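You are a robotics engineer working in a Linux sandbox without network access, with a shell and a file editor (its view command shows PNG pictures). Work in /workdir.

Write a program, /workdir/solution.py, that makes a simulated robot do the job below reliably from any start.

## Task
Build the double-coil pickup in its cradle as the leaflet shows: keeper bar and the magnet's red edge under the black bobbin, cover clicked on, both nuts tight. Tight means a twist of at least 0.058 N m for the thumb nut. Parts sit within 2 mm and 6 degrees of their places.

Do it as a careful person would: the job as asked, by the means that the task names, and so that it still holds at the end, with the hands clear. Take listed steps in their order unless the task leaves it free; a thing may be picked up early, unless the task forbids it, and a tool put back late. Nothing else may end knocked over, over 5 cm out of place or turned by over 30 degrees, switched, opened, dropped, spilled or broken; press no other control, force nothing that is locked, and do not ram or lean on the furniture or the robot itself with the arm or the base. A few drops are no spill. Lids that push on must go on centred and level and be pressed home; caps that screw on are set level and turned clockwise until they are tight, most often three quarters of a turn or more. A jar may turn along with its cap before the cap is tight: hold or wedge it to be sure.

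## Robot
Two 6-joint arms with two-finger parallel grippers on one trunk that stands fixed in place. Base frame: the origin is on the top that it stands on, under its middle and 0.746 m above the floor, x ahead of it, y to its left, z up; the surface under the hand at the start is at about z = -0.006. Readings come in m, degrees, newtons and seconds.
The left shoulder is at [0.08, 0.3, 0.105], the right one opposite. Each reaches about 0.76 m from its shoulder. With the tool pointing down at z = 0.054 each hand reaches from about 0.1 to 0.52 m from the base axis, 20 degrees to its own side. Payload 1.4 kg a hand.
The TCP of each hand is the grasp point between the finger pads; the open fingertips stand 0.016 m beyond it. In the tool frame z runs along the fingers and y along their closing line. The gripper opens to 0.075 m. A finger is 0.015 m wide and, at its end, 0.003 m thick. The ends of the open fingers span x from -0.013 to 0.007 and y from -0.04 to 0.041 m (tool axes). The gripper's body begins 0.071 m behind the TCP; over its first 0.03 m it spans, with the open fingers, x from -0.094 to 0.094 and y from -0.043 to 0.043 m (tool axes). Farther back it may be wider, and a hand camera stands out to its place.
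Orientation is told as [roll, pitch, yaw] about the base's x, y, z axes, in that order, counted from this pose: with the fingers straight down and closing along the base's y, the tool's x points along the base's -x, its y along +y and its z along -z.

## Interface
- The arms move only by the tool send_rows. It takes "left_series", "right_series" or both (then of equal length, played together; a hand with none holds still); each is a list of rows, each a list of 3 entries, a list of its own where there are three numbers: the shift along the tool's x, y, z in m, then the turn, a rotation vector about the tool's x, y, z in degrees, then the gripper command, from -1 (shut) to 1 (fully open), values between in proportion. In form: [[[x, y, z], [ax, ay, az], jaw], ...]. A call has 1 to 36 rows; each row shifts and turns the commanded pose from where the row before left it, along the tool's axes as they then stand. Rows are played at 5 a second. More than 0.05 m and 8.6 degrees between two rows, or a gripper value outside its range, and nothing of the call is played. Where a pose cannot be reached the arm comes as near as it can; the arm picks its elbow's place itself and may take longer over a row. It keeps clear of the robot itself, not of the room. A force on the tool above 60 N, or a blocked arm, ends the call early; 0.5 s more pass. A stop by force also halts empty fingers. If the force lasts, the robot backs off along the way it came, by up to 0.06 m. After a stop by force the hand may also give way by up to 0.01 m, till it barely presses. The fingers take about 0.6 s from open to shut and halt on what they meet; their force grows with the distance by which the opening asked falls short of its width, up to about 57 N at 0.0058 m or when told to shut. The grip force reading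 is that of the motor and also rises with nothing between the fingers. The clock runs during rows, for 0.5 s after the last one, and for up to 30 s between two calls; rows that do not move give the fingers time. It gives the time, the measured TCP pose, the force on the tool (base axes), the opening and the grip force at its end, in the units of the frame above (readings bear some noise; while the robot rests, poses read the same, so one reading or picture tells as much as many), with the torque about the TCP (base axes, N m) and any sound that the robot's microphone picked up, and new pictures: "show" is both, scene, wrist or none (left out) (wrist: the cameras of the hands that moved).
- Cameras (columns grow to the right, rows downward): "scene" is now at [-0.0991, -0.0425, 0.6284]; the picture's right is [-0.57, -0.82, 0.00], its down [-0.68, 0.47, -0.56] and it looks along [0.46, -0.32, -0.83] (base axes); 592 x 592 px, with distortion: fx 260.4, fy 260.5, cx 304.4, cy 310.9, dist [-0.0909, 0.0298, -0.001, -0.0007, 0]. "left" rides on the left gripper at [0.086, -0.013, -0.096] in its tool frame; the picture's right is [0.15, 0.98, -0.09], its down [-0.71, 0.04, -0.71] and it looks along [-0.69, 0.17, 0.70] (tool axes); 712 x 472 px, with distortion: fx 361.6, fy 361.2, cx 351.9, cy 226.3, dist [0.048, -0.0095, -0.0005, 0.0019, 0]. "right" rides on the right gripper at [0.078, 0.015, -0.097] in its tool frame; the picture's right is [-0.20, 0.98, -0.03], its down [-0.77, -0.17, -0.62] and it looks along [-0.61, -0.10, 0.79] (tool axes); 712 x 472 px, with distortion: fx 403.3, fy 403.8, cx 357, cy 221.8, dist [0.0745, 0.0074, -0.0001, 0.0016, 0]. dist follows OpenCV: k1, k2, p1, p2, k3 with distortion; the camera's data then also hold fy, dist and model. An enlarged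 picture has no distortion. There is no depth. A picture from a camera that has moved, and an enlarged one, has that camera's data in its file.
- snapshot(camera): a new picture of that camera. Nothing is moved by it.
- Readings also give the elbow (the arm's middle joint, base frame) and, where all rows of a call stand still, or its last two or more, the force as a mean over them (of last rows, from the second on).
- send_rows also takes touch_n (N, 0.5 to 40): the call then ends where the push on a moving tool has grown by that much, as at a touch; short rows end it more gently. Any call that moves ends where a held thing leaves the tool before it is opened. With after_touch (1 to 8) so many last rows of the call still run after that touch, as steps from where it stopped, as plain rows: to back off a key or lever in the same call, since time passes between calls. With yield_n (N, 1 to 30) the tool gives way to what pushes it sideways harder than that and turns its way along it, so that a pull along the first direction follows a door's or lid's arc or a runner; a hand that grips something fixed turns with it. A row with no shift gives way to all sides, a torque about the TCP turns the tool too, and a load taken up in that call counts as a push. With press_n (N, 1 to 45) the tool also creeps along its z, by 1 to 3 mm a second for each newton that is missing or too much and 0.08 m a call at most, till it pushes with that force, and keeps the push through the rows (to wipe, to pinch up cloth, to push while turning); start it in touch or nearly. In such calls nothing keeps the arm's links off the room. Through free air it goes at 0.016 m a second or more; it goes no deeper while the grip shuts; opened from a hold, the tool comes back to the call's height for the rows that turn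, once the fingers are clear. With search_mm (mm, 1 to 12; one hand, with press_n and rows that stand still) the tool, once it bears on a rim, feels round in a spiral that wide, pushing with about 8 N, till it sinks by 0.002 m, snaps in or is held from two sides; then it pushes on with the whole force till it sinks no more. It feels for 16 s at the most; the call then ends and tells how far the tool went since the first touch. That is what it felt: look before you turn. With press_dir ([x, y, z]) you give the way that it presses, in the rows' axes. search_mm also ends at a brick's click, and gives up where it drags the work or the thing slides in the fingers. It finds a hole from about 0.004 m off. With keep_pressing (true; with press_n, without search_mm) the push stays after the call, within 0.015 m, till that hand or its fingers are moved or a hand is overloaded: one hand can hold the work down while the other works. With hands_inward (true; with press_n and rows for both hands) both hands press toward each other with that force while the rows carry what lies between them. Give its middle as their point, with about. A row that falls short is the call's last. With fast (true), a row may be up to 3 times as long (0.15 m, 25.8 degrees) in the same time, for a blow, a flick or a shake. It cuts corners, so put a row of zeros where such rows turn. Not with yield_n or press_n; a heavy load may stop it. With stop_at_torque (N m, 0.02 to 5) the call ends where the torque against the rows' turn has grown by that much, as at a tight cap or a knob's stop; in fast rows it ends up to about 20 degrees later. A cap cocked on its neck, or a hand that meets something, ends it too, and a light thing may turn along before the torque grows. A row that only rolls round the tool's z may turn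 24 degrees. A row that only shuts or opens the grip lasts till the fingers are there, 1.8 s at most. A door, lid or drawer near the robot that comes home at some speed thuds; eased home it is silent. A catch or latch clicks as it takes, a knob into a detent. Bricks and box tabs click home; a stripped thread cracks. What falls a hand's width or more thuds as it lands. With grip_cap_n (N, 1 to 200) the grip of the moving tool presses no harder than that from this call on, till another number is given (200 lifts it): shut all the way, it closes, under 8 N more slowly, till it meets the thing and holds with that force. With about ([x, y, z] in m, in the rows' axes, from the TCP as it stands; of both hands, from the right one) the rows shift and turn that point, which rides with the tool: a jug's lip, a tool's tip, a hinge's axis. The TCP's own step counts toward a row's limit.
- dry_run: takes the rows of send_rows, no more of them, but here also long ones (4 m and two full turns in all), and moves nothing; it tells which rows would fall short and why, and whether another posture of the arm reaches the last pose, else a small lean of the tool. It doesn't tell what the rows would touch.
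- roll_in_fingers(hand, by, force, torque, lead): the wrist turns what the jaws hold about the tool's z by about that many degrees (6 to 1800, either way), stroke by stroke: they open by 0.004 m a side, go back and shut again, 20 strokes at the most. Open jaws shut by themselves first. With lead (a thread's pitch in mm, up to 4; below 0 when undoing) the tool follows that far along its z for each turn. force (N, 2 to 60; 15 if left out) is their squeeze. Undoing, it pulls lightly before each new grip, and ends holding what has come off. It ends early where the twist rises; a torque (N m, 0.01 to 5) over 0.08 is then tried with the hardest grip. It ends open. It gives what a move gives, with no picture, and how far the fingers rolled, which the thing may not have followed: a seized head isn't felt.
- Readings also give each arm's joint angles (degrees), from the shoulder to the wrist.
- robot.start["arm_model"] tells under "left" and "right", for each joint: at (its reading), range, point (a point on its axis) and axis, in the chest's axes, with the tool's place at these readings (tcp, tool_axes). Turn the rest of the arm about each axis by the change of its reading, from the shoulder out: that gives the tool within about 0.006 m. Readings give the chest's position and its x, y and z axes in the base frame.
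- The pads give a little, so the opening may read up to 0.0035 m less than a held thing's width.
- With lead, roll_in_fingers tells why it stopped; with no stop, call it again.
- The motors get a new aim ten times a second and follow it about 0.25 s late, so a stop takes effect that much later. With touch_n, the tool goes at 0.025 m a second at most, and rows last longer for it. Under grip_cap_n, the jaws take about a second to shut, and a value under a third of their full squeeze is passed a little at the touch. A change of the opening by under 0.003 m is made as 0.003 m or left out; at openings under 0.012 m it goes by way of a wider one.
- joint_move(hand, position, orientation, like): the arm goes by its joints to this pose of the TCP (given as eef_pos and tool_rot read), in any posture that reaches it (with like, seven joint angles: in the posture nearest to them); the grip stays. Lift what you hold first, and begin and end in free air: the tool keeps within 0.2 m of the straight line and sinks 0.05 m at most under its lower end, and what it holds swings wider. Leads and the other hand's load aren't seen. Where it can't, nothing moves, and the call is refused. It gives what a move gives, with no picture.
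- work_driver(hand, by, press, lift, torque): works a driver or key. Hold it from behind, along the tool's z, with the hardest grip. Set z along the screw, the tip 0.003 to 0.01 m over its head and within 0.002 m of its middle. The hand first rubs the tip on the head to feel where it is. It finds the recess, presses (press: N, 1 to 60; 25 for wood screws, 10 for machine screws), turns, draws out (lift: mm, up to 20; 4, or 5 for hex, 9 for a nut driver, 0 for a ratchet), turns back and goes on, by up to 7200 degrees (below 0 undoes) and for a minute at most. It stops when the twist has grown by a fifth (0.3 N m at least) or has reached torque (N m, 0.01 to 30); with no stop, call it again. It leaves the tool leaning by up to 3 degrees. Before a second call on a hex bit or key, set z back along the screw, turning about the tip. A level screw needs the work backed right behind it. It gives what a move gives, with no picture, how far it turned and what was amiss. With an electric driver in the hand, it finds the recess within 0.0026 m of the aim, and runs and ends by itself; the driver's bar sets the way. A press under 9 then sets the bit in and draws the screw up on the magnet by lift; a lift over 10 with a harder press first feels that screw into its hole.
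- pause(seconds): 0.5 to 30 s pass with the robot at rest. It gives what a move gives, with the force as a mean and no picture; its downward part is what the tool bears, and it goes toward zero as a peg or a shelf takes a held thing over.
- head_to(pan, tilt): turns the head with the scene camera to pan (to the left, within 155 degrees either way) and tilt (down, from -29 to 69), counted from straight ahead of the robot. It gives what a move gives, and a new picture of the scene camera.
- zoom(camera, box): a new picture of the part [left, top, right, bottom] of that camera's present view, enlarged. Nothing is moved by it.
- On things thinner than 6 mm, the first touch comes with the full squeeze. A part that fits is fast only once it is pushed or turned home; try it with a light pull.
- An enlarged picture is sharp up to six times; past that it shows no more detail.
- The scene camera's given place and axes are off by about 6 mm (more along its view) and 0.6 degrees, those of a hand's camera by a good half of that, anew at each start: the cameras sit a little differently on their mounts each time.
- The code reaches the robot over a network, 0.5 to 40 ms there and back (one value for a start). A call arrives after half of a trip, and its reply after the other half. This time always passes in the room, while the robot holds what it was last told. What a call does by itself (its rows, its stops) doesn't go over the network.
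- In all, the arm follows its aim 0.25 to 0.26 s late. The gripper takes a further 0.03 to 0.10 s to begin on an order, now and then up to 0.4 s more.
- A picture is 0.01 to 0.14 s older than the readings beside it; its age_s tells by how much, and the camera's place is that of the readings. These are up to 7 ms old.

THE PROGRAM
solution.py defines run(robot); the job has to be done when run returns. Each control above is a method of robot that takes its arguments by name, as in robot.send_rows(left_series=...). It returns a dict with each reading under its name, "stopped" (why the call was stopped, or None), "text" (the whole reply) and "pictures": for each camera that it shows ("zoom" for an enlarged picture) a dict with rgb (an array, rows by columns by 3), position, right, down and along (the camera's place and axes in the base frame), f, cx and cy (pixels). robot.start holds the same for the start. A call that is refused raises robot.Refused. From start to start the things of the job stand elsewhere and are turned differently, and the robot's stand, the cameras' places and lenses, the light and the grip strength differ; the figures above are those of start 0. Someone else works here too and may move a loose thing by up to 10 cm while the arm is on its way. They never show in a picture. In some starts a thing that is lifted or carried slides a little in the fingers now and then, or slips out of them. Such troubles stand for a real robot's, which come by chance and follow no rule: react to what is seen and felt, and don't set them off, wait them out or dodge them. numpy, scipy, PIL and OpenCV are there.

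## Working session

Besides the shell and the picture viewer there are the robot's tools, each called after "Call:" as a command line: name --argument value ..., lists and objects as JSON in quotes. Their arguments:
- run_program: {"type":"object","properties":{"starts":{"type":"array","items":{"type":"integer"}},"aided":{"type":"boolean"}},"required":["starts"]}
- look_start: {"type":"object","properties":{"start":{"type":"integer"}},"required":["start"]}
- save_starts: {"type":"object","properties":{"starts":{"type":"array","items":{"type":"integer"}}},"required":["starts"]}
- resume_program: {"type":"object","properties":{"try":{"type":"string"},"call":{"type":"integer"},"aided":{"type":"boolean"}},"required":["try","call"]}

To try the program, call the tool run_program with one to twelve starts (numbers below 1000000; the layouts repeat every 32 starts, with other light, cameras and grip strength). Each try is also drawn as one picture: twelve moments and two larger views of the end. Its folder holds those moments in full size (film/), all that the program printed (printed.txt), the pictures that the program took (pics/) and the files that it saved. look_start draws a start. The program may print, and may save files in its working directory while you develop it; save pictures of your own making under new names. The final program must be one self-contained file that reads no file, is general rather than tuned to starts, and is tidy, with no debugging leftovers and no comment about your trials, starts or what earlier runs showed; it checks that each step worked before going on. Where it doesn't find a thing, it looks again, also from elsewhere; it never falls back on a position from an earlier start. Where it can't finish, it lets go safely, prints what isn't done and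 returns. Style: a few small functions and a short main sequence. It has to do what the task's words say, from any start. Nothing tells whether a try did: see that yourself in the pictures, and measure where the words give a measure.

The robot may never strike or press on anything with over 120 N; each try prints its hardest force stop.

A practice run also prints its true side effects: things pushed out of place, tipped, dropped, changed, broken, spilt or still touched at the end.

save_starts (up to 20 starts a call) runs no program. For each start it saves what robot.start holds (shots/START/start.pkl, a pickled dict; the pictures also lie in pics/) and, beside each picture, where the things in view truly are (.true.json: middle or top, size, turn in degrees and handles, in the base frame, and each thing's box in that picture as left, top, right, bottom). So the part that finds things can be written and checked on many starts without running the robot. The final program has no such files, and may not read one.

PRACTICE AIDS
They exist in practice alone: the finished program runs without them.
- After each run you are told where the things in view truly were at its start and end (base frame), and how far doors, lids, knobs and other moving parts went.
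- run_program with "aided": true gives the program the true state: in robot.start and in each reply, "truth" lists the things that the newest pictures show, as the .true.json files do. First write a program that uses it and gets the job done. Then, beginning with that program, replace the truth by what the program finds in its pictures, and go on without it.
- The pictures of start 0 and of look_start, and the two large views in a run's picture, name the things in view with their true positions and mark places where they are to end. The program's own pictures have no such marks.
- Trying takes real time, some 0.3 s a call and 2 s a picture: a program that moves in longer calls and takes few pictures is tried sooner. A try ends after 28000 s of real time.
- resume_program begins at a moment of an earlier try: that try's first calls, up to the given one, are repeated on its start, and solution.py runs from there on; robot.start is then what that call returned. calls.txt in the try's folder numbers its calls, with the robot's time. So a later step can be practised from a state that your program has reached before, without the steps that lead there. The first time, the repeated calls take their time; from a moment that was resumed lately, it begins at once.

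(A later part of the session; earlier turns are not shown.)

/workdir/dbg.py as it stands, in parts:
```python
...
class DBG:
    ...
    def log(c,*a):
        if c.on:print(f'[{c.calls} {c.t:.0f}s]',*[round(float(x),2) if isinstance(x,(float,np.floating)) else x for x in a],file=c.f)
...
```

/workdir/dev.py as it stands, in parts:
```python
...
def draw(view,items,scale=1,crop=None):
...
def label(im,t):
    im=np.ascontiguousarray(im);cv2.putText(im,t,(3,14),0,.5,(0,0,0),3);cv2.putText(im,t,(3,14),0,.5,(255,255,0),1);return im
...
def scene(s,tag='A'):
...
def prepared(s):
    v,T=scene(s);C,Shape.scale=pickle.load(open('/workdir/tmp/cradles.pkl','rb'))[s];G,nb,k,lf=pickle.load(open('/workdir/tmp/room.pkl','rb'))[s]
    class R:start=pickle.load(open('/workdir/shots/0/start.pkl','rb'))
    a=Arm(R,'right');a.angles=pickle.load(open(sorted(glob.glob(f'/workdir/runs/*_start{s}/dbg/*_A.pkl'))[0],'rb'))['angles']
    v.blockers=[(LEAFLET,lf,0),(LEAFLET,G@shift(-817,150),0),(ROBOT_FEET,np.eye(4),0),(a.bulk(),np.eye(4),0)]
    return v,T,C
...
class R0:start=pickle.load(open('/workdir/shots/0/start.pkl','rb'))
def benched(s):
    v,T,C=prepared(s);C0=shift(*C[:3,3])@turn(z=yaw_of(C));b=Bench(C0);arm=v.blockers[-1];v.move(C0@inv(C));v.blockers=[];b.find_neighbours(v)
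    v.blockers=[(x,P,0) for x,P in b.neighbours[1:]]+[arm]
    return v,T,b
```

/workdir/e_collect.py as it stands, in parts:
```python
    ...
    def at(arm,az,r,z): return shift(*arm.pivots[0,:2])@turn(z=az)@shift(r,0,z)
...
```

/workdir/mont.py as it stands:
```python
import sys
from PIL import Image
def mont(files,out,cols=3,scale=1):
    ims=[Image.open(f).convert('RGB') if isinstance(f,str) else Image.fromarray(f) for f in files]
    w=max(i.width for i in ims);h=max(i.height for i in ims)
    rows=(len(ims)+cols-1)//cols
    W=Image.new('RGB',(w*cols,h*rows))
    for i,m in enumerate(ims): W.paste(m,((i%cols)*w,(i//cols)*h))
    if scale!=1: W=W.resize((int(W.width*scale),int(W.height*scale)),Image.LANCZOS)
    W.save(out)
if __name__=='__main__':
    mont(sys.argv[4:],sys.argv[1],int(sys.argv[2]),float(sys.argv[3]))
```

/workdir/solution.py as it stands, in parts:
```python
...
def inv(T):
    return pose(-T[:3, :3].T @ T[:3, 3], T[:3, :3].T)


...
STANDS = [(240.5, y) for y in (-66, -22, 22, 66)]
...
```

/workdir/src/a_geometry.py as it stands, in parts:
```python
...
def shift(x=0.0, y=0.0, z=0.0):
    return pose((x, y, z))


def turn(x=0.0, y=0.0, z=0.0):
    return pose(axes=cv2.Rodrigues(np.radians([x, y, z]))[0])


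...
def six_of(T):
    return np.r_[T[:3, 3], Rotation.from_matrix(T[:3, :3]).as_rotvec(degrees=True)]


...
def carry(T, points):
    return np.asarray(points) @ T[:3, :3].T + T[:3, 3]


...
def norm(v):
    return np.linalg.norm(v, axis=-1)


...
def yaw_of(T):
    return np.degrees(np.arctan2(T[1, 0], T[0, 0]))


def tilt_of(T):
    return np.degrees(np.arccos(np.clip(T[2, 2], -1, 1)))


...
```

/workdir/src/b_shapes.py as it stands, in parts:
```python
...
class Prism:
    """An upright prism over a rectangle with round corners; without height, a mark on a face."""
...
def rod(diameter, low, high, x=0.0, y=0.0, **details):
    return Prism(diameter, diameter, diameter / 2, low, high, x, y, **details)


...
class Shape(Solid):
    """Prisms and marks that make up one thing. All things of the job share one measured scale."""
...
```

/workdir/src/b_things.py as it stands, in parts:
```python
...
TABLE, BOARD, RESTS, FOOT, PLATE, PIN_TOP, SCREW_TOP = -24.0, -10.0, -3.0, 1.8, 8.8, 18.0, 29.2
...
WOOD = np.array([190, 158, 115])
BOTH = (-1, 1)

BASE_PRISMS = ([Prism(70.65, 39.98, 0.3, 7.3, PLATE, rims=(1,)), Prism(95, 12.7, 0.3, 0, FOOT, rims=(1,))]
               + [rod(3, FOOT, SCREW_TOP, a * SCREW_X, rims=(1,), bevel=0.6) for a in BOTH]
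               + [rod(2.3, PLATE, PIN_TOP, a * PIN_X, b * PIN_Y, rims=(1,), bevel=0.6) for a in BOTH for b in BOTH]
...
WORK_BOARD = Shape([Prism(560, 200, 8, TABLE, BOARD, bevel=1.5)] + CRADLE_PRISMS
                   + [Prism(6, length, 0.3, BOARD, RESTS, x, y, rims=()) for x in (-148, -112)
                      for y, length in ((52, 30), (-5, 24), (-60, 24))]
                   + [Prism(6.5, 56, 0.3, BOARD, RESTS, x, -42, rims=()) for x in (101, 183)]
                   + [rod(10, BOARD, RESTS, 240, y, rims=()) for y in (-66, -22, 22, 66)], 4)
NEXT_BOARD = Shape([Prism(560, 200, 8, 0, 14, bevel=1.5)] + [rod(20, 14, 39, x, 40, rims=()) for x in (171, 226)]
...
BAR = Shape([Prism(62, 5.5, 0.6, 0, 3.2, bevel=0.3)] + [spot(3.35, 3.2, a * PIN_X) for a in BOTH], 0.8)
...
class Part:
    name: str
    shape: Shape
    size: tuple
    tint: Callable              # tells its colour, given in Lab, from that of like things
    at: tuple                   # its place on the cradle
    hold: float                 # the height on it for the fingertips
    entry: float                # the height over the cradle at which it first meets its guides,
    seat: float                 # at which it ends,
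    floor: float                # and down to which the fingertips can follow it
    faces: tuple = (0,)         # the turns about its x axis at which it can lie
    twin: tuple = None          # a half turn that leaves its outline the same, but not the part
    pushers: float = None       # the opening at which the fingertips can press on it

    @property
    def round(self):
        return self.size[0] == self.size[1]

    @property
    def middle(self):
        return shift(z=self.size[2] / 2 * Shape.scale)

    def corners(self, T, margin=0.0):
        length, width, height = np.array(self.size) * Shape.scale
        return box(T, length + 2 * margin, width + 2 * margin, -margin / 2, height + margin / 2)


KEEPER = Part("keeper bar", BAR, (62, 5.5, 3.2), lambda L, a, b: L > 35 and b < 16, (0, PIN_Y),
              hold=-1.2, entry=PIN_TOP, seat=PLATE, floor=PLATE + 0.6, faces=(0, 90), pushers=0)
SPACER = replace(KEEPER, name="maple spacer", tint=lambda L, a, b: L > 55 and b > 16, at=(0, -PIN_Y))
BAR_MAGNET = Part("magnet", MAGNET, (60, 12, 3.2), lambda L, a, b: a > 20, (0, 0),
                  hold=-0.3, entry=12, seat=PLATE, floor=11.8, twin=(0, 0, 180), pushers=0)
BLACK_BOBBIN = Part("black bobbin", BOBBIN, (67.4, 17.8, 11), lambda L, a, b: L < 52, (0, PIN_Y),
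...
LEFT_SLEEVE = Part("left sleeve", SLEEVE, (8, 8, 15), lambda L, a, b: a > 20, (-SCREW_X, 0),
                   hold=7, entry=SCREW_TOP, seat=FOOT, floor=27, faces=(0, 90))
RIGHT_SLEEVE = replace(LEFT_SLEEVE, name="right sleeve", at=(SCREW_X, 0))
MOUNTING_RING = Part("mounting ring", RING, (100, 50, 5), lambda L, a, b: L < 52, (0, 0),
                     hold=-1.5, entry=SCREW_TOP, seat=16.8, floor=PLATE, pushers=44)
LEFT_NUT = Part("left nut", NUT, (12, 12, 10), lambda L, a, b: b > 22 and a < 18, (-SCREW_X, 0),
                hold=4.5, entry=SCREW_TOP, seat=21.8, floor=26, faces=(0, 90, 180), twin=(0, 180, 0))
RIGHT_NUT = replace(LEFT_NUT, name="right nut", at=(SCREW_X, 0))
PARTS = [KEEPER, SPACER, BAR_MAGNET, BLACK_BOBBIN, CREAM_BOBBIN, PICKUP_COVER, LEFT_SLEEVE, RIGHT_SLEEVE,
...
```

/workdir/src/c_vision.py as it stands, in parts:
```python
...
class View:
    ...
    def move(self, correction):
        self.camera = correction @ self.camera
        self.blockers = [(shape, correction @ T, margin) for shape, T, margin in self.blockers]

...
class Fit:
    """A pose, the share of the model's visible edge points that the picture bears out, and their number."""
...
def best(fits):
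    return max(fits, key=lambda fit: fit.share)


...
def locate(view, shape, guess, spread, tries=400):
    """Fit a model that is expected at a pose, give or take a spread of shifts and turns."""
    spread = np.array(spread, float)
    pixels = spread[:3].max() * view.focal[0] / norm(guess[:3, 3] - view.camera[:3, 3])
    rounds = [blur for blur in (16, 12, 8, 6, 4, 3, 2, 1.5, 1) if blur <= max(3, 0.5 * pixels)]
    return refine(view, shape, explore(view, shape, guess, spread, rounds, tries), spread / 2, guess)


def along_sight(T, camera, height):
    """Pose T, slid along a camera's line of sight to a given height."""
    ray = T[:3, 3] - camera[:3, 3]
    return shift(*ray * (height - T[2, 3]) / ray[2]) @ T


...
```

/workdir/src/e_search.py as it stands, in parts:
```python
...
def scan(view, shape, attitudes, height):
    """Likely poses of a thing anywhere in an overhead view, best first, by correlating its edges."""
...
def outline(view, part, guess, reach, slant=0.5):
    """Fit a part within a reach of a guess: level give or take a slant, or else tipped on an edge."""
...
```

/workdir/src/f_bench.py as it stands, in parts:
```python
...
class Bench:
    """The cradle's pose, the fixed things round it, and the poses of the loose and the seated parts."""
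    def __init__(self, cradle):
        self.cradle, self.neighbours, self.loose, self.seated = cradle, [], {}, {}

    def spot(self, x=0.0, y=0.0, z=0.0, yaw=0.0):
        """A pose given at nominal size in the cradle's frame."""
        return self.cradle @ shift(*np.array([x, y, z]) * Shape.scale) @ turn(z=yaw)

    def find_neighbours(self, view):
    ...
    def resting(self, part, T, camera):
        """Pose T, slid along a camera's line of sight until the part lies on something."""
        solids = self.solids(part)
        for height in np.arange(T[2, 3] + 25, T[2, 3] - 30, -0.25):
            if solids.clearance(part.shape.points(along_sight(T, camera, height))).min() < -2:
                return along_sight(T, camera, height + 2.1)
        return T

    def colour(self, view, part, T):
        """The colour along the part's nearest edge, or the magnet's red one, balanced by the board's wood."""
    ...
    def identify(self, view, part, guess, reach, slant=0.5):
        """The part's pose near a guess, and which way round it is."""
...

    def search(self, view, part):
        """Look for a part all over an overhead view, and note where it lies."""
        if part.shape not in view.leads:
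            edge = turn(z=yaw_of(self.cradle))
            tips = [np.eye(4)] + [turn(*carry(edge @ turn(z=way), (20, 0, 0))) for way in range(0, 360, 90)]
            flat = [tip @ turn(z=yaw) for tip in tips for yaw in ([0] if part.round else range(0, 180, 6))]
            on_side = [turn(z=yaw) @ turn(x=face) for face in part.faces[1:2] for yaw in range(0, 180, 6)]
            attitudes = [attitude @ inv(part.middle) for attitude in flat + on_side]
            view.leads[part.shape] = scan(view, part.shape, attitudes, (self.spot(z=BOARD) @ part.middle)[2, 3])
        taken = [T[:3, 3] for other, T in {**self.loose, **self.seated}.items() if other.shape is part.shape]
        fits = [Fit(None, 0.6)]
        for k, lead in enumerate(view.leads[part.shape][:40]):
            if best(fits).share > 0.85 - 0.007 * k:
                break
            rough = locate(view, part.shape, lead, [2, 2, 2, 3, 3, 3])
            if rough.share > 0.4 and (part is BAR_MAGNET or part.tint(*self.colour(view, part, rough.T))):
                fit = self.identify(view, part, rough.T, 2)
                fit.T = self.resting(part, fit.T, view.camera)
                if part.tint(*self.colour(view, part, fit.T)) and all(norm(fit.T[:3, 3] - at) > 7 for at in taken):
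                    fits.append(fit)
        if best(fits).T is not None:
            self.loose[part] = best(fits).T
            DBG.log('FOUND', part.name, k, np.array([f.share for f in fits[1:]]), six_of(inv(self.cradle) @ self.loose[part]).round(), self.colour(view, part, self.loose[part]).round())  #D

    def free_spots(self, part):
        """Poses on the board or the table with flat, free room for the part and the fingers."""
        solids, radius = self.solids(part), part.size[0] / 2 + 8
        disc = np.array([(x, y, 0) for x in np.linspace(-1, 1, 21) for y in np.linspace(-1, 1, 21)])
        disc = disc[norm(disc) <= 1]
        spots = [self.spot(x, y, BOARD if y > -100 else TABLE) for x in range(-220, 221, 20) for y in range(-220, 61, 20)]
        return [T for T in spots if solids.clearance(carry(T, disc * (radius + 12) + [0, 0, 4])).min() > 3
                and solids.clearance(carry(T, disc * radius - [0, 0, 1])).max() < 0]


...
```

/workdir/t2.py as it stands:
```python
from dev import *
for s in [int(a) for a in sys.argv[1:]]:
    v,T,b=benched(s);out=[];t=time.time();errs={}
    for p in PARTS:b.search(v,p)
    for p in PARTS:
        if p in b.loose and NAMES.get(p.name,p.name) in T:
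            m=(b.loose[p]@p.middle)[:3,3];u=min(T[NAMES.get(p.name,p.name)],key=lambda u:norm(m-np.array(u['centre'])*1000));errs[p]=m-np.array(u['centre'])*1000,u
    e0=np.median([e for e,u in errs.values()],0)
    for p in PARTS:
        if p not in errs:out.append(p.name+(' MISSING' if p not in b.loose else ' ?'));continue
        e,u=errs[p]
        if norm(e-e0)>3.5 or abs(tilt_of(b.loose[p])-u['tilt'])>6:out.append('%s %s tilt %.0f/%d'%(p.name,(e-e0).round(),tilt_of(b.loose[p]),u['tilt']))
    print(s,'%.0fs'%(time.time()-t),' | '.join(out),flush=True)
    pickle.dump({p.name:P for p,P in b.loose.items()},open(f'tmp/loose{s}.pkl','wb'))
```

View /workdir/tmp/a.png

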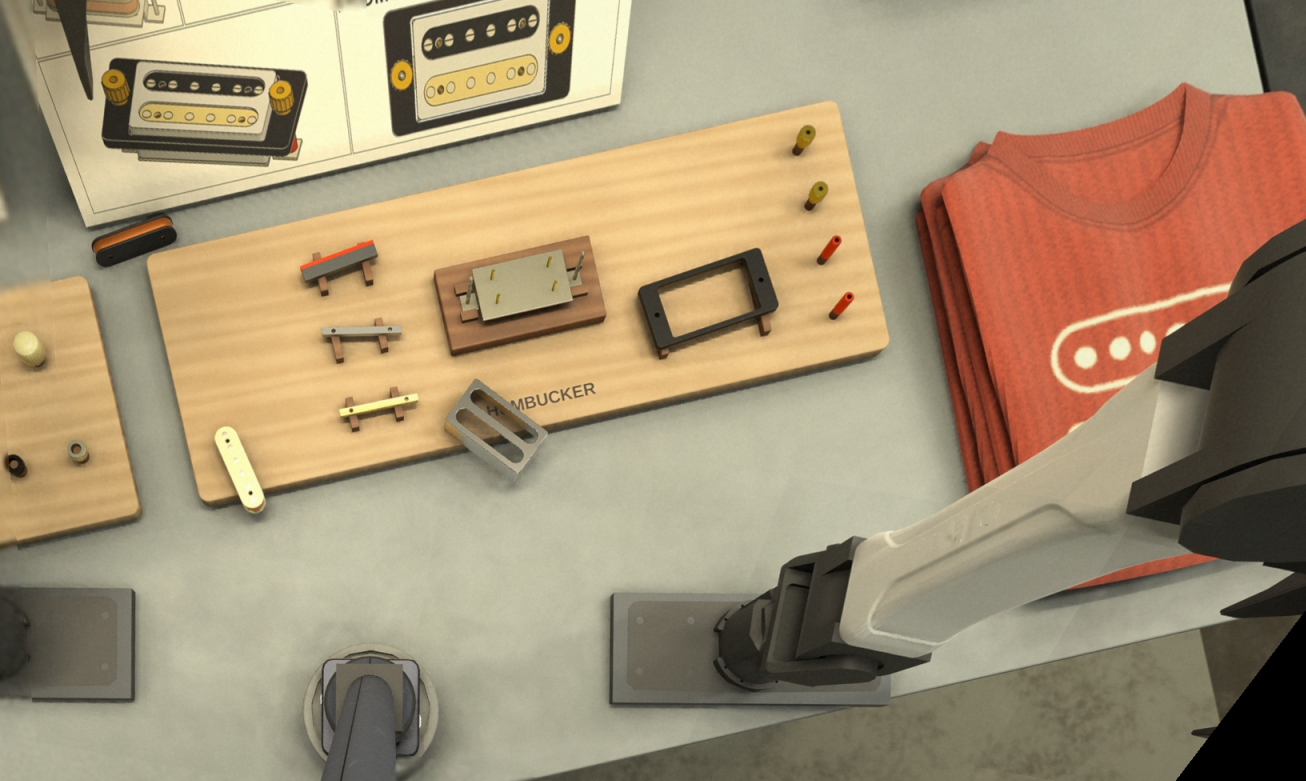

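```bash
cd /workdir && python3 - <<'E'
import re
p='src/f_bench.py';s=open(p).read()
a=s.index('    def search(self');b=s.index('    def free_spots')
s=s[:a]+'''    def leads(self, view, part):
        """Likely poses of a part in an overhead view: on the rests, level elsewhere, then on its side or tipped."""
        yield from (self.spot(x, y, RESTS) for x, y in part.rests)
        yaws = [turn(z=yaw) for yaw in range(0, 180, 6)]
        level = yaws[:1] if part.round else yaws
        tips = [turn(*carry(turn(z=yaw_of(self.cradle) + way), (20, 0, 0))) for way in range(0, 360, 90)]
        on_side = [yaw @ turn(x=face) for face in part.faces[1:2] for yaw in yaws]
        for k, attitudes in enumerate(filter(None, (level, on_side, [tip @ yaw for tip in tips for yaw in level]))):
            if (part.shape, k) not in view.leads:
                view.leads[part.shape, k] = scan(view, part.shape, [T @ inv(part.middle) for T in attitudes],
                                                 (self.spot(z=BOARD) @ part.middle)[2, 3])
            yield from view.leads[part.shape, k][:14]

    def search(self, view, part):
        """Look for a part all over an overhead view, and note where it lies."""
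        others = [T for other, T in {**self.loose, **self.seated}.items() if other.shape is part.shape]
        taken = [(T @ part.middle)[:3, 3] for T in others + self.mistaken.get(part, [])]
        fits = [Fit(None, 0.55)]
        for k, lead in enumerate(self.leads(view, part)):
            rough = locate(view, part.shape, lead, [3, 3, 2, 3, 3, 4])
            if rough.share > 0.4 and (part is BAR_MAGNET or part.tint(*self.colour(view, part, rough.T))):
                fit = self.identify(view, part, rough.T, 2)
                apart = [norm(along_sight(fit.T @ part.middle, view.camera, at[2])[:3, 3] - at) for at in taken]
                DBG.log('  lead', k, rough.share, fit.share, fit.count, six_of(inv(self.cradle) @ fit.T).round(), self.colour(view, part, fit.T).round())  #D
                if part.tint(*self.colour(view, part, fit.T)) and min(apart, default=99) > 7:
                    fits.append(fit)
                    if fit.share > 0.8:
                        break
        if best(fits).T is not None:
            self.loose[part] = self.resting(part, best(fits).T, view.camera)
            DBG.log('FOUND', part.name, k, np.array([f.share for f in fits[1:]]), six_of(inv(self.cradle) @ self.loose[part]).round(), self.colour(view, part, self.loose[part]).round())  #D

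'''+s[b:]
s=s.replace("self.cradle, self.neighbours, self.loose, self.seated = cradle, [], {}, {}","self.cradle, self.neighbours = cradle, []\n        self.loose, self.seated, self.mistaken = {}, {}, {}")
open(p,'w').write(s)
p='src/b_things.py';s=open(p).read()
s=s.replace("    pushers: float = None       # the opening at which the fingertips can press on it\n","    pushers: float = None       # the opening at which the fingertips can press on it\n    rests: tuple = ()           # the board's rests for parts of its kind\n")
s=s.replace("BOTH = (-1, 1)\n","BOTH = (-1, 1)\nBAR_RESTS, RING_REST = ((-130, -60), (-130, -5), (-130, 52)), (142, -42)\nSTANDS = tuple((240, y) for y in (-66, -22, 22, 66))\n")
s=s.replace('''                   + [Prism(6, length, 0.3, BOARD, RESTS, x, y, rims=()) for x in (-148, -112)
                      for y, length in ((52, 30), (-5, 24), (-60, 24))]
                   + [Prism(6.5, 56, 0.3, BOARD, RESTS, x, -42, rims=()) for x in (101, 183)]
                   + [rod(10, BOARD, RESTS, 240, y, rims=()) for y in (-66, -22, 22, 66)], 4)''','''                   + [Prism(6, 26, 0.3, BOARD, RESTS, x + a * 18, y, rims=()) for x, y in BAR_RESTS for a in BOTH]
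                   + [Prism(6.5, 56, 0.3, BOARD, RESTS, RING_REST[0] + a * 41, RING_REST[1], rims=()) for a in BOTH]
                   + [rod(10, BOARD, RESTS, x, y, rims=()) for x, y in STANDS], 4)''')
s=s.replace("faces=(0, 90), pushers=0)\nSPACER","faces=(0, 90), pushers=0, rests=BAR_RESTS)\nSPACER")
s=s.replace("twin=(0, 0, 180), pushers=0)","twin=(0, 0, 180), pushers=0, rests=BAR_RESTS)")
s=s.replace("floor=27, faces=(0, 90))","floor=27, faces=(0, 90), rests=STANDS)")
s=s.replace("pushers=44)","pushers=44, rests=(RING_REST,))")
s=s.replace("faces=(0, 90, 180), twin=(0, 180, 0))\nRIGHT_NUT","faces=(0, 90, 180), twin=(0, 180, 0), rests=STANDS)\nRIGHT_NUT")
open(p,'w').write(s)
s=open('dev.py').read()
s=s[:s.index('def benched')]+'''def benched(s):
    v,T,C=prepared(s);old=Shape.scale;Shape.scale=T['humbucker work board'][0]['size'][0]/.56;arm=v.blockers[-1];v.blockers=[]
    C0=shift(*C[:3,3])@turn(z=yaw_of(C));b=Bench(C0);eye=v.camera[:3,3]
    g=shift(*(C[:3,3]-eye)*(Shape.scale/old-1))@C
    fit=locate(v,WORK_BOARD,g,[2,2,2,.3,.3,.5]);v.move(C0@inv(fit.T));b.find_neighbours(v)
    v.blockers=[(x,P,0) for x,P in b.neighbours[1:]]+[arm]
    return v,T,b
'''
open('dev.py','w').write(s)
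s=open('t2.py').read().replace("    v,T,b=benched(s)","    DBG.on=True;DBG.calls=0;DBG.f=open(f'tmp/find{s}.txt','w',buffering=1);v,T,b=benched(s)");open('t2.py','w').write(s)
E
export OMP_NUM_THREADS=1 OPENBLAS_NUM_THREADS=1; (python3 t2.py 32 33 34 35 37 43 44 > tmp/o1 2>&1 & python3 t2.py 45 46 48 49 50 56 62 > tmp/o2 2>&1; wait); cat tmp/o1 tmp/o2
```

```text
32 34s left sleeve MISSING | right sleeve MISSING | mounting ring MISSING | left nut MISSING | right nut MISSING
Traceback (most recent call last):
  File "/workdir/t2.py", line 3, in <module>
    DBG.on=True;DBG.calls=0;DBG.f=open(f'tmp/find{s}.txt','w',buffering=1);v,T,b=benched(s);out=[];t=time.time();errs={}
                                                                                 ~~~~~~~^^^
  File "/workdir/dev.py", line 76, in benched
    v,T,C=prepared(s);old=Shape.scale;Shape.scale=T['humbucker work board'][0]['size'][0]/.56;arm=v.blockers[-1];v.blockers=[]
                                                  ~^^^^^^^^^^^^^^^^^^^^^^^^
KeyError: 'humbucker work board'
Traceback (most recent call last):
  File "/workdir/t2.py", line 3, in <module>
    DBG.on=True;DBG.calls=0;DBG.f=open(f'tmp/find{s}.txt','w',buffering=1);v,T,b=benched(s);out=[];t=time.time();errs={}
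                                                                                 ~~~~~~~^^^
  File "/workdir/dev.py", line 76, in benched
    v,T,C=prepared(s);old=Shape.scale;Shape.scale=T['humbucker work board'][0]['size'][0]/.56;arm=v.blockers[-1];v.blockers=[]
                                                  ~^^^^^^^^^^^^^^^^^^^^^^^^
KeyError: 'humbucker work board'
```

```bash
cd /workdir && python3 - <<'E'
from dev import *
for s in (32,33,45,43):
    v,T=scene(s);print(s,{k:np.array(t[0]['size'])*1000 for k,t in T.items() if any(w in k for w in('board','cradle','plate','ring','cover'))})
E
```

```text
32 {'mounting ring': array([101.,  51.,   5.]), 'pickup cover': array([72., 41., 16.]), 'brass control plate': array([146.,  34.,   2.]), 'control plate work board': array([525., 188.,  26.]), 'pickup base plate': array([96., 41., 29.]), 'humbucker work board': array([568., 203.,  31.]), 'control plate leaflet': array([403., 185., 255.]), 'large ring nut': array([18., 17.,  6.]), 'small silver ring nut': array([14., 14.,  6.]), 'small black ring nut': array([14., 14.,  6.])}
33 {'mounting ring': array([98., 49.,  5.]), 'pickup cover': array([69., 39., 16.]), 'brass control plate': array([147.,  34.,   2.]), 'control plate work board': array([529., 189.,  26.]), 'control plate leaflet': array([433., 199., 274.]), 'pickup base plate': array([93., 39., 28.]), 'large ring nut': array([18., 17.,  6.]), 'small silver ring nut': array([14., 14.,  6.])}
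45 {'mounting ring': array([99., 49.,  5.]), 'pickup cover': array([70., 39., 16.]), 'control plate leaflet': array([403., 185., 255.]), 'control plate work board': array([532., 190.,  27.]), 'brass control plate': array([148.,  34.,   2.]), 'large ring nut': array([18., 17.,  6.]), 'small silver ring nut': array([14., 14.,  6.]), 'pickup base plate': array([94., 39., 29.])}
43 {'mounting ring': array([99., 49.,  5.]), 'pickup cover': array([70., 39., 16.]), 'small silver ring nut': array([14., 14.,  6.]), 'pickup base plate': array([94., 39., 29.]), 'humbucker work board': array([552., 197.,  30.]), 'small black ring nut': array([14., 14.,  6.]), 'large ring nut': array([18., 17.,  6.])}
```

```bash
cd /workdir && sed -i "s|Shape.scale=T\['humbucker work board'\]\[0\]\['size'\]\[0\]/.56;|Shape.scale=T['humbucker work board'][0]['size'][0]/.56 if 'humbucker work board' in T else T['mounting ring'][0]['size'][0]*10;|" dev.py; export OMP_NUM_THREADS=1 OPENBLAS_NUM_THREADS=1; (python3 t2.py 32 33 34 35 37 43 44 > tmp/o1 2>&1 & python3 t2.py 45 46 48 49 50 56 62 > tmp/o2 2>&1; wait); cat tmp/o1 tmp/o2
```

```text
32 40s left sleeve MISSING | right sleeve MISSING | mounting ring MISSING | left nut MISSING | right nut MISSING
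33 47s keeper bar [0. 0. 0.] tilt 18/0 | maple spacer MISSING | left sleeve MISSING | right sleeve MISSING | mounting ring MISSING | left nut MISSING | right nut MISSING
34 59s black bobbin [-365. -538.    8.] tilt 91/90 | cream bobbin [2. 2. 2.] tilt 6/0
35 60s maple spacer [-1.  1.  3.] tilt 24/0 | black bobbin [-4.  1.  2.] tilt 175/180
37 49s maple spacer [1. 0. 1.] tilt 26/0 | cover [-7.  4.  9.] tilt 0/0 | left sleeve MISSING | right sleeve MISSING | mounting ring MISSING | left nut MISSING | right nut MISSING
43 60s maple spacer [2. 1. 1.] tilt 28/0 | black bobbin [ 1. -1.  2.] tilt 129/90
44 64s keeper bar [-0.  0.  1.] tilt 20/0 | cover MISSING | right sleeve MISSING
45 68s cover MISSING | left sleeve [ 4. -2. -0.] tilt 0/0 | right sleeve MISSING | left nut [4. 0. 0.] tilt 0/0 | right nut [4. 0. 0.] tilt 0/0
46 44s maple spacer [0. 0. 1.] tilt 26/0 | black bobbin [  3. 130.  11.] tilt 180/90
48 49s right sleeve MISSING
49 41s maple spacer MISSING | left sleeve MISSING | right sleeve MISSING | mounting ring MISSING | left nut MISSING | right nut MISSING
50 43s maple spacer MISSING
56 83s cream bobbin [-4. -1.  7.] tilt 90/90
62 29s keeper bar [1. 0. 4.] tilt 24/0 | maple spacer [3. 0. 1.] tilt 28/0 | black bobbin [ 4.  1. -1.] tilt 0/0 | cream bobbin [2. 3. 1.] tilt 6/0
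```

```bash
cd /workdir && for s in 33 50 46 48; do echo == $s; grep -v twins tmp/find$s.txt | sed 's/^\[0 0s\]//; s/  */ /g; s/\[ /[/g; s/ \]/]/g; s/\. / /g' | head -40; done; rm -f tmp/a.png; cat > t3.py <<'E'
from dev import *
ims=[]
for s in (33,50,46,43):
    v,T,b=benched(s)
    for x,y in BAR_RESTS[:2]:
        f=outline(v,SPACER,b.spot(x,y,RESTS),3)
        f0=best(locate(v,BAR,b.spot(x,y,RESTS),[3,3,.5,.3,.3,6]) for _ in range(3))
        ims+=[label(draw(v,[(BAR,f.T)],3,(400,130)),'%.2f %d'%(f.share,tilt_of(f.T))),label(draw(v,[(BAR,f0.T)],3,(400,130)),'%.2f'%f0.share)]
cv2.imwrite('tmp/a.png',np.vstack([np.hstack(ims[i:i+4]) for i in range(0,16,4)])[...,::-1])
E
python3 t3.py
```

```text
== 33
 neighbours 0.53 0.95 0.35 [-172.08 189.98 0 -0 -0 -0.13]
 lead 0 0.74 0.77 288 [-123 -57 -2 -0 0 -13.] [72 6 7.]
 lead 1 0.79 0.89 289 [-126 -3 -3 18 5 27.] [57 7 -12.]
 FOUND keeper bar 1 [0.77 0.89] [-126 -3 -2 18 5 27.] [57 7 -12.]
 lead 10 0.43 0.44 289 [-108 16 -9 -0 -0 -90.] [60 6 22.]
 lead 2 0.83 0.98 351 [-127 54 -2 0 0 164.] [47 59 23.]
 FOUND magnet 2 [0.98] [-126 55 -3 0 0 164.] [47 59 23.]
 lead 1 0.84 0.84 435 [-263 95 -10 0 0 171.] [16 3 -2.]
 FOUND black bobbin 1 [0.84] [-263 94 -10 0 0 171.] [16 3 -2.]
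 lead 0 0.9 0.91 418 [-226 -182 -12 -4 4 117.] [77 1 11.]
 FOUND cream bobbin 0 [0.91] [-225 -179 -21 -4 4 117.] [77 1 11.]
 lead 0 0.95 0.95 432 [97 87 -10 -0 0 100.] [40 5 -4.]
 FOUND cover 0 [0.95] [96 87 -10 -0 0 100.] [40 5 -4.]
 lead 1 0.43 0.43 472 [-374 -76 -10 -0 -0 -180.] [26 2 10.]
 lead 5 0.43 0.42 472 [-531 -7 -10 -0 0 -90.] [38 4 10.]
 lead 19 0.44 0.39 471 [-225 -79 -10 -0 -0 180.] [28 3 13.]
 lead 13 0.51 0.48 132 [-144 -66 -9 -0 -0 102.] [24 10 24.]
 lead 45 0.48 0.35 137 [56 5 -10 -0 -0 101.] [45 12 25.]
 lead 45 0.47 0.35 137 [56 5 -10 -0 -0 101.] [45 12 25.]
== 50
 neighbours 0.64 1.04 0.39 [-245.27 135.17 -0 -0 0 -0.91]
 lead 0 0.79 0.79 288 [-135 -61 -3 0 0 -22.] [65 5 16.]
 lead 1 0.86 0.91 288 [-141 -3 -3 0 0 -21.] [62 4 -1.]
 FOUND keeper bar 1 [0.91] [-141 -2 -3 0 0 -21.] [62 4 -1.]
 lead 32 0.68 0.76 289 [-134 -57 -11 0 -0 158.] [65 5 16.]
 lead 41 0.67 0.76 289 [-135 -58 -9 0 -0 158.] [65 5 16.]
 lead 1 0.5 0.65 351 [-141 -5 -2 15 38 160.] [33 5 14.]
 lead 2 0.87 0.97 351 [-144 54 -4 0 0 -169.] [44 48 32.]
 FOUND magnet 2 [0.97] [-144 54 -3 0 0 -169.] [44 48 32.]
 lead 0 0.93 0.93 430 [-271 4 -11 -0 -0 151.] [18 2 0.]
 FOUND black bobbin 0 [0.93] [-271 3 -11 -0 -0 151.] [18 2 0.]
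 lead 1 0.55 0.84 417 [-260 -125 -9 6 -18 130.] [73 1 15.]
 FOUND cream bobbin 1 [0.84] [-261 -122 -15 6 -18 130.] [73 1 15.]
 lead 0 0.66 0.79 431 [-24 -110 -11 11 17 -110.] [54 5 -2.]
 lead 1 0.64 0.77 431 [-25 -111 -9 9 15 -111.] [54 5 -2.]
 lead 2 0.4 0.59 217 [-265 222 -10 -10 22 -170.] [68 5 3.]
 lead 4 0.55 0.81 432 [-22 -111 -11 14 9 -112.] [54 5 -2.]
 FOUND cover 4 [0.79 0.77 0.59 0.81] [-23 -112 -10 14 9 -112.] [54 5 -2.]
 lead 0 0.88 0.87 95 [257 -70 -3 -0 -0 -0.] [43 46 34.]
 FOUND left sleeve 0 [0.87] [257 -70 -3 -0 -0 -0.] [43 46 34.]
 lead 0 0.87 0.87 95 [257 -70 -3 -0 -0 -0.] [43 46 34.]
 lead 1 0.87 0.89 166 [257 -23 -3 0 -0 1.] [41 46 35.]
 FOUND right sleeve 1 [0.89] [257 -23 -3 0 -0 1.] [41 46 34.]
 lead 1 0.83 0.83 472 [152 -46 -10 0 0 -147.] [26 2 -1.]
 FOUND mounting ring 1 [0.83] [149 -50 -3 0 0 -147.] [26 3 -2.]
 lead 0 0.56 0.66 59 [254 -76 -5 -0 -0 -0.] [59 6 24.]
 lead 2 0.8 0.8 139 [256 24 -3 -0 0 -0.] [48 9 35.]
 FOUND left nut 2 [0.66 0.8] [256 24 -3 -0 0 -0.] [48 9 35.]
 lead 0 0.46 0.58 76 [260 -68 8 -1 -176 32.] [44 27 27.]
 lead 2 0.79 0.79 139 [256 24 -3 -0 0 -0.] [48 9 35.]
 lead 3 0.75 0.77 142 [256 71 -3 0 0 -0.] [46 9 34.]
 lead 4 0.75 0.72 140 [261 76 -11 0 -0 94.] [43 11 33.]
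 lead 5 0.81 0.8 140 [262 29 -11 0 -0 94.] [46 10 34.]
 lead 12 0.42 0.41 137 [47 21 -11 0 -0 94.] [41 11 24.]
 lead 20 0.44 0.59 142 [266 82 -4 86 -30 -30.] [45 8 34.]
 lead 21 0.48 0.51 140 [48 17 -6 14 120 120.] [46 10 27.]
 lead 25 0.43 0.75 133 [266 34 -6 65 -35 -23.] [43 8 31.]
 lead 27 0.47 0.48 140 [-159 -18 -5 10 122 122.] [46 11 24.]
 lead 33 0.62 0.81 140 [262 29 -11 0 -0 94.] [46 10 34.]
 lead 35 0.6 0.72 140 [262 76 -11 0 -0 94.] [43 10 33.]
== 46
 neighbours 0.47 0.98 0.56 [-132.69 160.31 0 0 -0 -0.6]
 lead 1 0.9 0.9 283 [-122 -8 -4 0 0 -0.] [62 -3 7.]
 FOUND keeper bar 1 [0.9] [-122 -9 -3 0 0 -0.] [62 -3 7.]
 lead 0 0.68 0.86 288 [-119 -55 -2 26 -1 -5.] [83 2 30.]
 FOUND maple spacer 0 [0.86] [-119 -55 -2 26 -1 -5.] [83 2 30.]
 lead 0 0.4 0.71 351 [-120 -63 2 5 92 150.] [35 7 23.]
 lead 1 0.48 0.64 351 [-121 -10 -4 -1 43 173.] [33 4 16.]
 lead 2 0.93 0.92 350 [-121 46 -4 0 0 -7.] [47 49 31.]
 FOUND magnet 2 [0.92] [-121 46 -3 0 0 -7.] [47 49 31.]
 lead 6 0.51 0.73 230 [-345 -93 1 -180 1 -0.] [49 4 19.]
 lead 22 0.5 0.68 287 [462 -328 -5 -19 -112 -120.] [41 1 5.]
 lead 24 0.45 0.72 373 [451 -328 -5 -15 -115 -124.] [38 1 4.]
 lead 25 0.7 0.71 445 [-215 -115 -5 89 -8 -1.] [33 3 9.]
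 lead 26 0.56 0.7 409 [445 -328 -5 -15 -115 -124.] [36 2 4.]
 FOUND black bobbin 41 [0.73 0.68 0.72 0.71 0.7] [-345 -93 2 -180 1 -0.] [49 4 19.]
 lead 0 0.87 0.94 430 [-268 -13 -10 -0 -0 92.] [83 -1 32.]
 FOUND cream bobbin 0 [0.94] [-268 -13 -10 -0 -0 92.] [83 -1 32.]
 lead 0 0.64 0.66 432 [139 -142 -11 -1 4 95.] [62 -3 7.]
 lead 2 0.49 0.5 432 [129 -42 -9 -2 -1 -158.] [52 6 22.]
 lead 14 0.41 0.68 432 [140 -141 -12 -1 3 95.] [61 -2 7.]
 lead 15 0.42 0.38 432 [1 2 -10 -0 -0 180.] [80 -4 13.]
 lead 20 0.42 0.65 432 [139 -143 -9 0 0 96.] [63 -2 6.]
 lead 26 0.42 0.42 431 [-25 -10 -9 -0 23 178.] [19 6 12.]
 lead 27 0.4 0.42 432 [119 -46 -11 0 -0 -158.] [52 6 21.]
 FOUND cover 27 [0.66 0.5 0.68 0.38 0.65 0.42 0.42] [143 -138 -21 -1 3 95.] [61 -2 6.]
 lead 0 0.9 0.91 166 [230 -63 -3 -0 0 1.] [42 52 37.]
 FOUND left sleeve 0 [0.91] [230 -63 -3 -0 0 1.] [42 52 37.]
 lead 0 0.91 0.91 166 [230 -63 -3 -0 0 1.] [42 52 37.]
 lead 1 0.93 0.94 167 [230 -21 -3 0 -0 -0.] [40 49 36.]
 FOUND right sleeve 1 [0.94] [230 -21 -3 0 -0 -0.] [40 49 36.]
 lead 0 0.94 0.94 472 [133 -37 -5 -0 0 22.] [21 -1 4.]
 FOUND mounting ring 0 [0.94] [132 -39 -3 -0 0 22.] [21 -0 3.]
 lead 0 0.43 0.45 136 [228 -67 -4 -0 -0 0.] [55 6 23.]
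 lead 2 0.86 0.85 139 [230 21 -3 -0 0 0.] [47 2 38.]
 FOUND left nut 2 [0.45 0.85] [230 21 -3 -0 0 0.] [47 2 38.]
 lead 0 0.42 0.46 136 [228 -67 -4 -0 -0 0.] [55 6 23.]
 lead 1 0.42 0.45 142 [227 -25 5 0 180 -0.] [40 10 20.]
 lead 2 0.86 0.85 139 [230 21 -3 -0 0 0.] [47 2 38.]
 lead 3 0.82 0.82 138 [230 63 -3 0 0 -0.] [47 4 37.]
 FOUND right nut 3 [0.46 0.82] [230 63 -3 0 0 -0.] [47 4 37.]
== 48
 neighbours 0.74 0.95 0.41 [-100.5 170.15 0 0 0 -4.4]
 lead 1 0.89 0.9 288 [-141 -6 -4 0 -0 8.] [79 -4 8.]
 FOUND keeper bar 1 [0.9] [-141 -6 -3 0 -0 8.] [79 -4 8.]
 lead 0 0.87 0.87 288 [-142 -68 -4 0 0 -10.] [86 -7 30.]
 FOUND maple spacer 0 [0.87] [-142 -69 -3 0 0 -10.] [86 -7 30.]
 lead 0 0.48 0.58 350 [-142 -71 -5 -25 4 -9.] [82 -2 37.]
 lead 1 0.49 0.64 351 [-140 -8 -3 11 -42 -172.] [44 1 21.]
 lead 2 0.91 0.92 350 [-139 51 -4 0 -0 11.] [51 62 32.]
 FOUND magnet 2 [0.92] [-139 51 -3 0 -0 11.] [51 62 33.]
 lead 1 0.93 0.93 343 [-227 -82 -10 -0 -0 106.] [31 -2 5.]
 FOUND black bobbin 1 [0.93] [-227 -82 -11 -0 -0 106.] [31 -2 5.]
 lead 0 0.9 0.9 436 [-292 68 -11 -0 -0 -91.] [90 -11 24.]
 FOUND cream bobbin 0 [0.9] [-292 68 -11 -0 -0 -91.] [90 -11 24.]
 lead 0 0.66 0.7 431 [-49 -146 -10 4 7 -133.] [87 -5 5.]
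 lead 8 0.41 0.44 431 [142 -53 -11 -9 1 -150.] [48 5 22.]
 lead 14 0.6 0.77 432 [-50 -144 -12 1 14 -132.] [88 -5 5.]
 FOUND cover 27 [0.7 0.44 0.77] [-49 -142 -16 1 14 -132.] [88 -5 5.]
 lead 1 0.9 0.9 166 [258 -23 -3 -0 -0 1.] [43 57 34.]
 FOUND left sleeve 1 [0.9] [258 -23 -3 -0 -0 1.] [43 57 34.]
 lead 1 0.9 0.9 166 [258 -23 -3 -0 -0 1.] [43 57 34.]
 lead 4 0.89 0.89 166 [263 -19 -11 -0 0 97.] [42 56 34.]
 lead 14 0.89 0.89 166 [261 -20 -8 -0 0 96.] [42 56 34.]
 lead 18 0.76 0.76 166 [258 -24 -3 43 99 99.] [34 52 37.]
 lead 20 0.76 0.7 166 [255 -27 2 43 99 99.] [34 52 37.]
 lead 29 0.53 0.44 80 [409 -219 -3 17 -118 -118.] [66 20 17.]
 lead 32 0.43 0.89 166 [263 -19 -11 -0 0 96.] [42 56 34.]
 lead 1 0.45 0.43 472 [-12 10 -11 0 -0 178.] [18 5 10.]
 lead 2 0.92 0.93 472 [151 -45 -10 0 0 -152.] [24 -0 3.]
 FOUND mounting ring 2 [0.43 0.93] [148 -48 -3 0 0 -152.] [25 -1 3.]
 lead 2 0.78 0.79 139 [258 24 -3 0 -0 0.] [50 3 51.]
 lead 3 0.79 0.79 142 [258 71 -3 0 -0 -0.] [50 4 49.]
 lead 4 0.75 0.74 139 [263 77 -11 0 -0 97.] [47 4 48.]
 lead 5 0.75 0.75 139 [263 29 -11 -0 0 97.] [50 3 50.]
 lead 14 0.44 0.45 139 [-375 43 -10 -0 0 97.] [89 -10 22.]
 lead 20 0.47 0.6 140 [268 82 -4 86 -32 -32.] [48 2 48.]
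 lead 22 0.48 0.55 143 [268 35 -4 86 -33 -33.] [50 2 50.]
 lead 32 0.61 0.75 139 [263 29 -11 0 0 97.] [50 3 50.]
 lead 33 0.58 0.74 139 [263 77 -11 0 -0 96.] [47 3 48.]
 FOUND left nut 45 [0.79 0.79 0.74 0.75 0.45 0.6 0.55 0.75 0.74] [258 71 -3 0 -0 -0.] [50 4 49.]
 lead 2 0.8 0.8 139 [258 24 -3 0 -0 0.] [50 3 51.]
```

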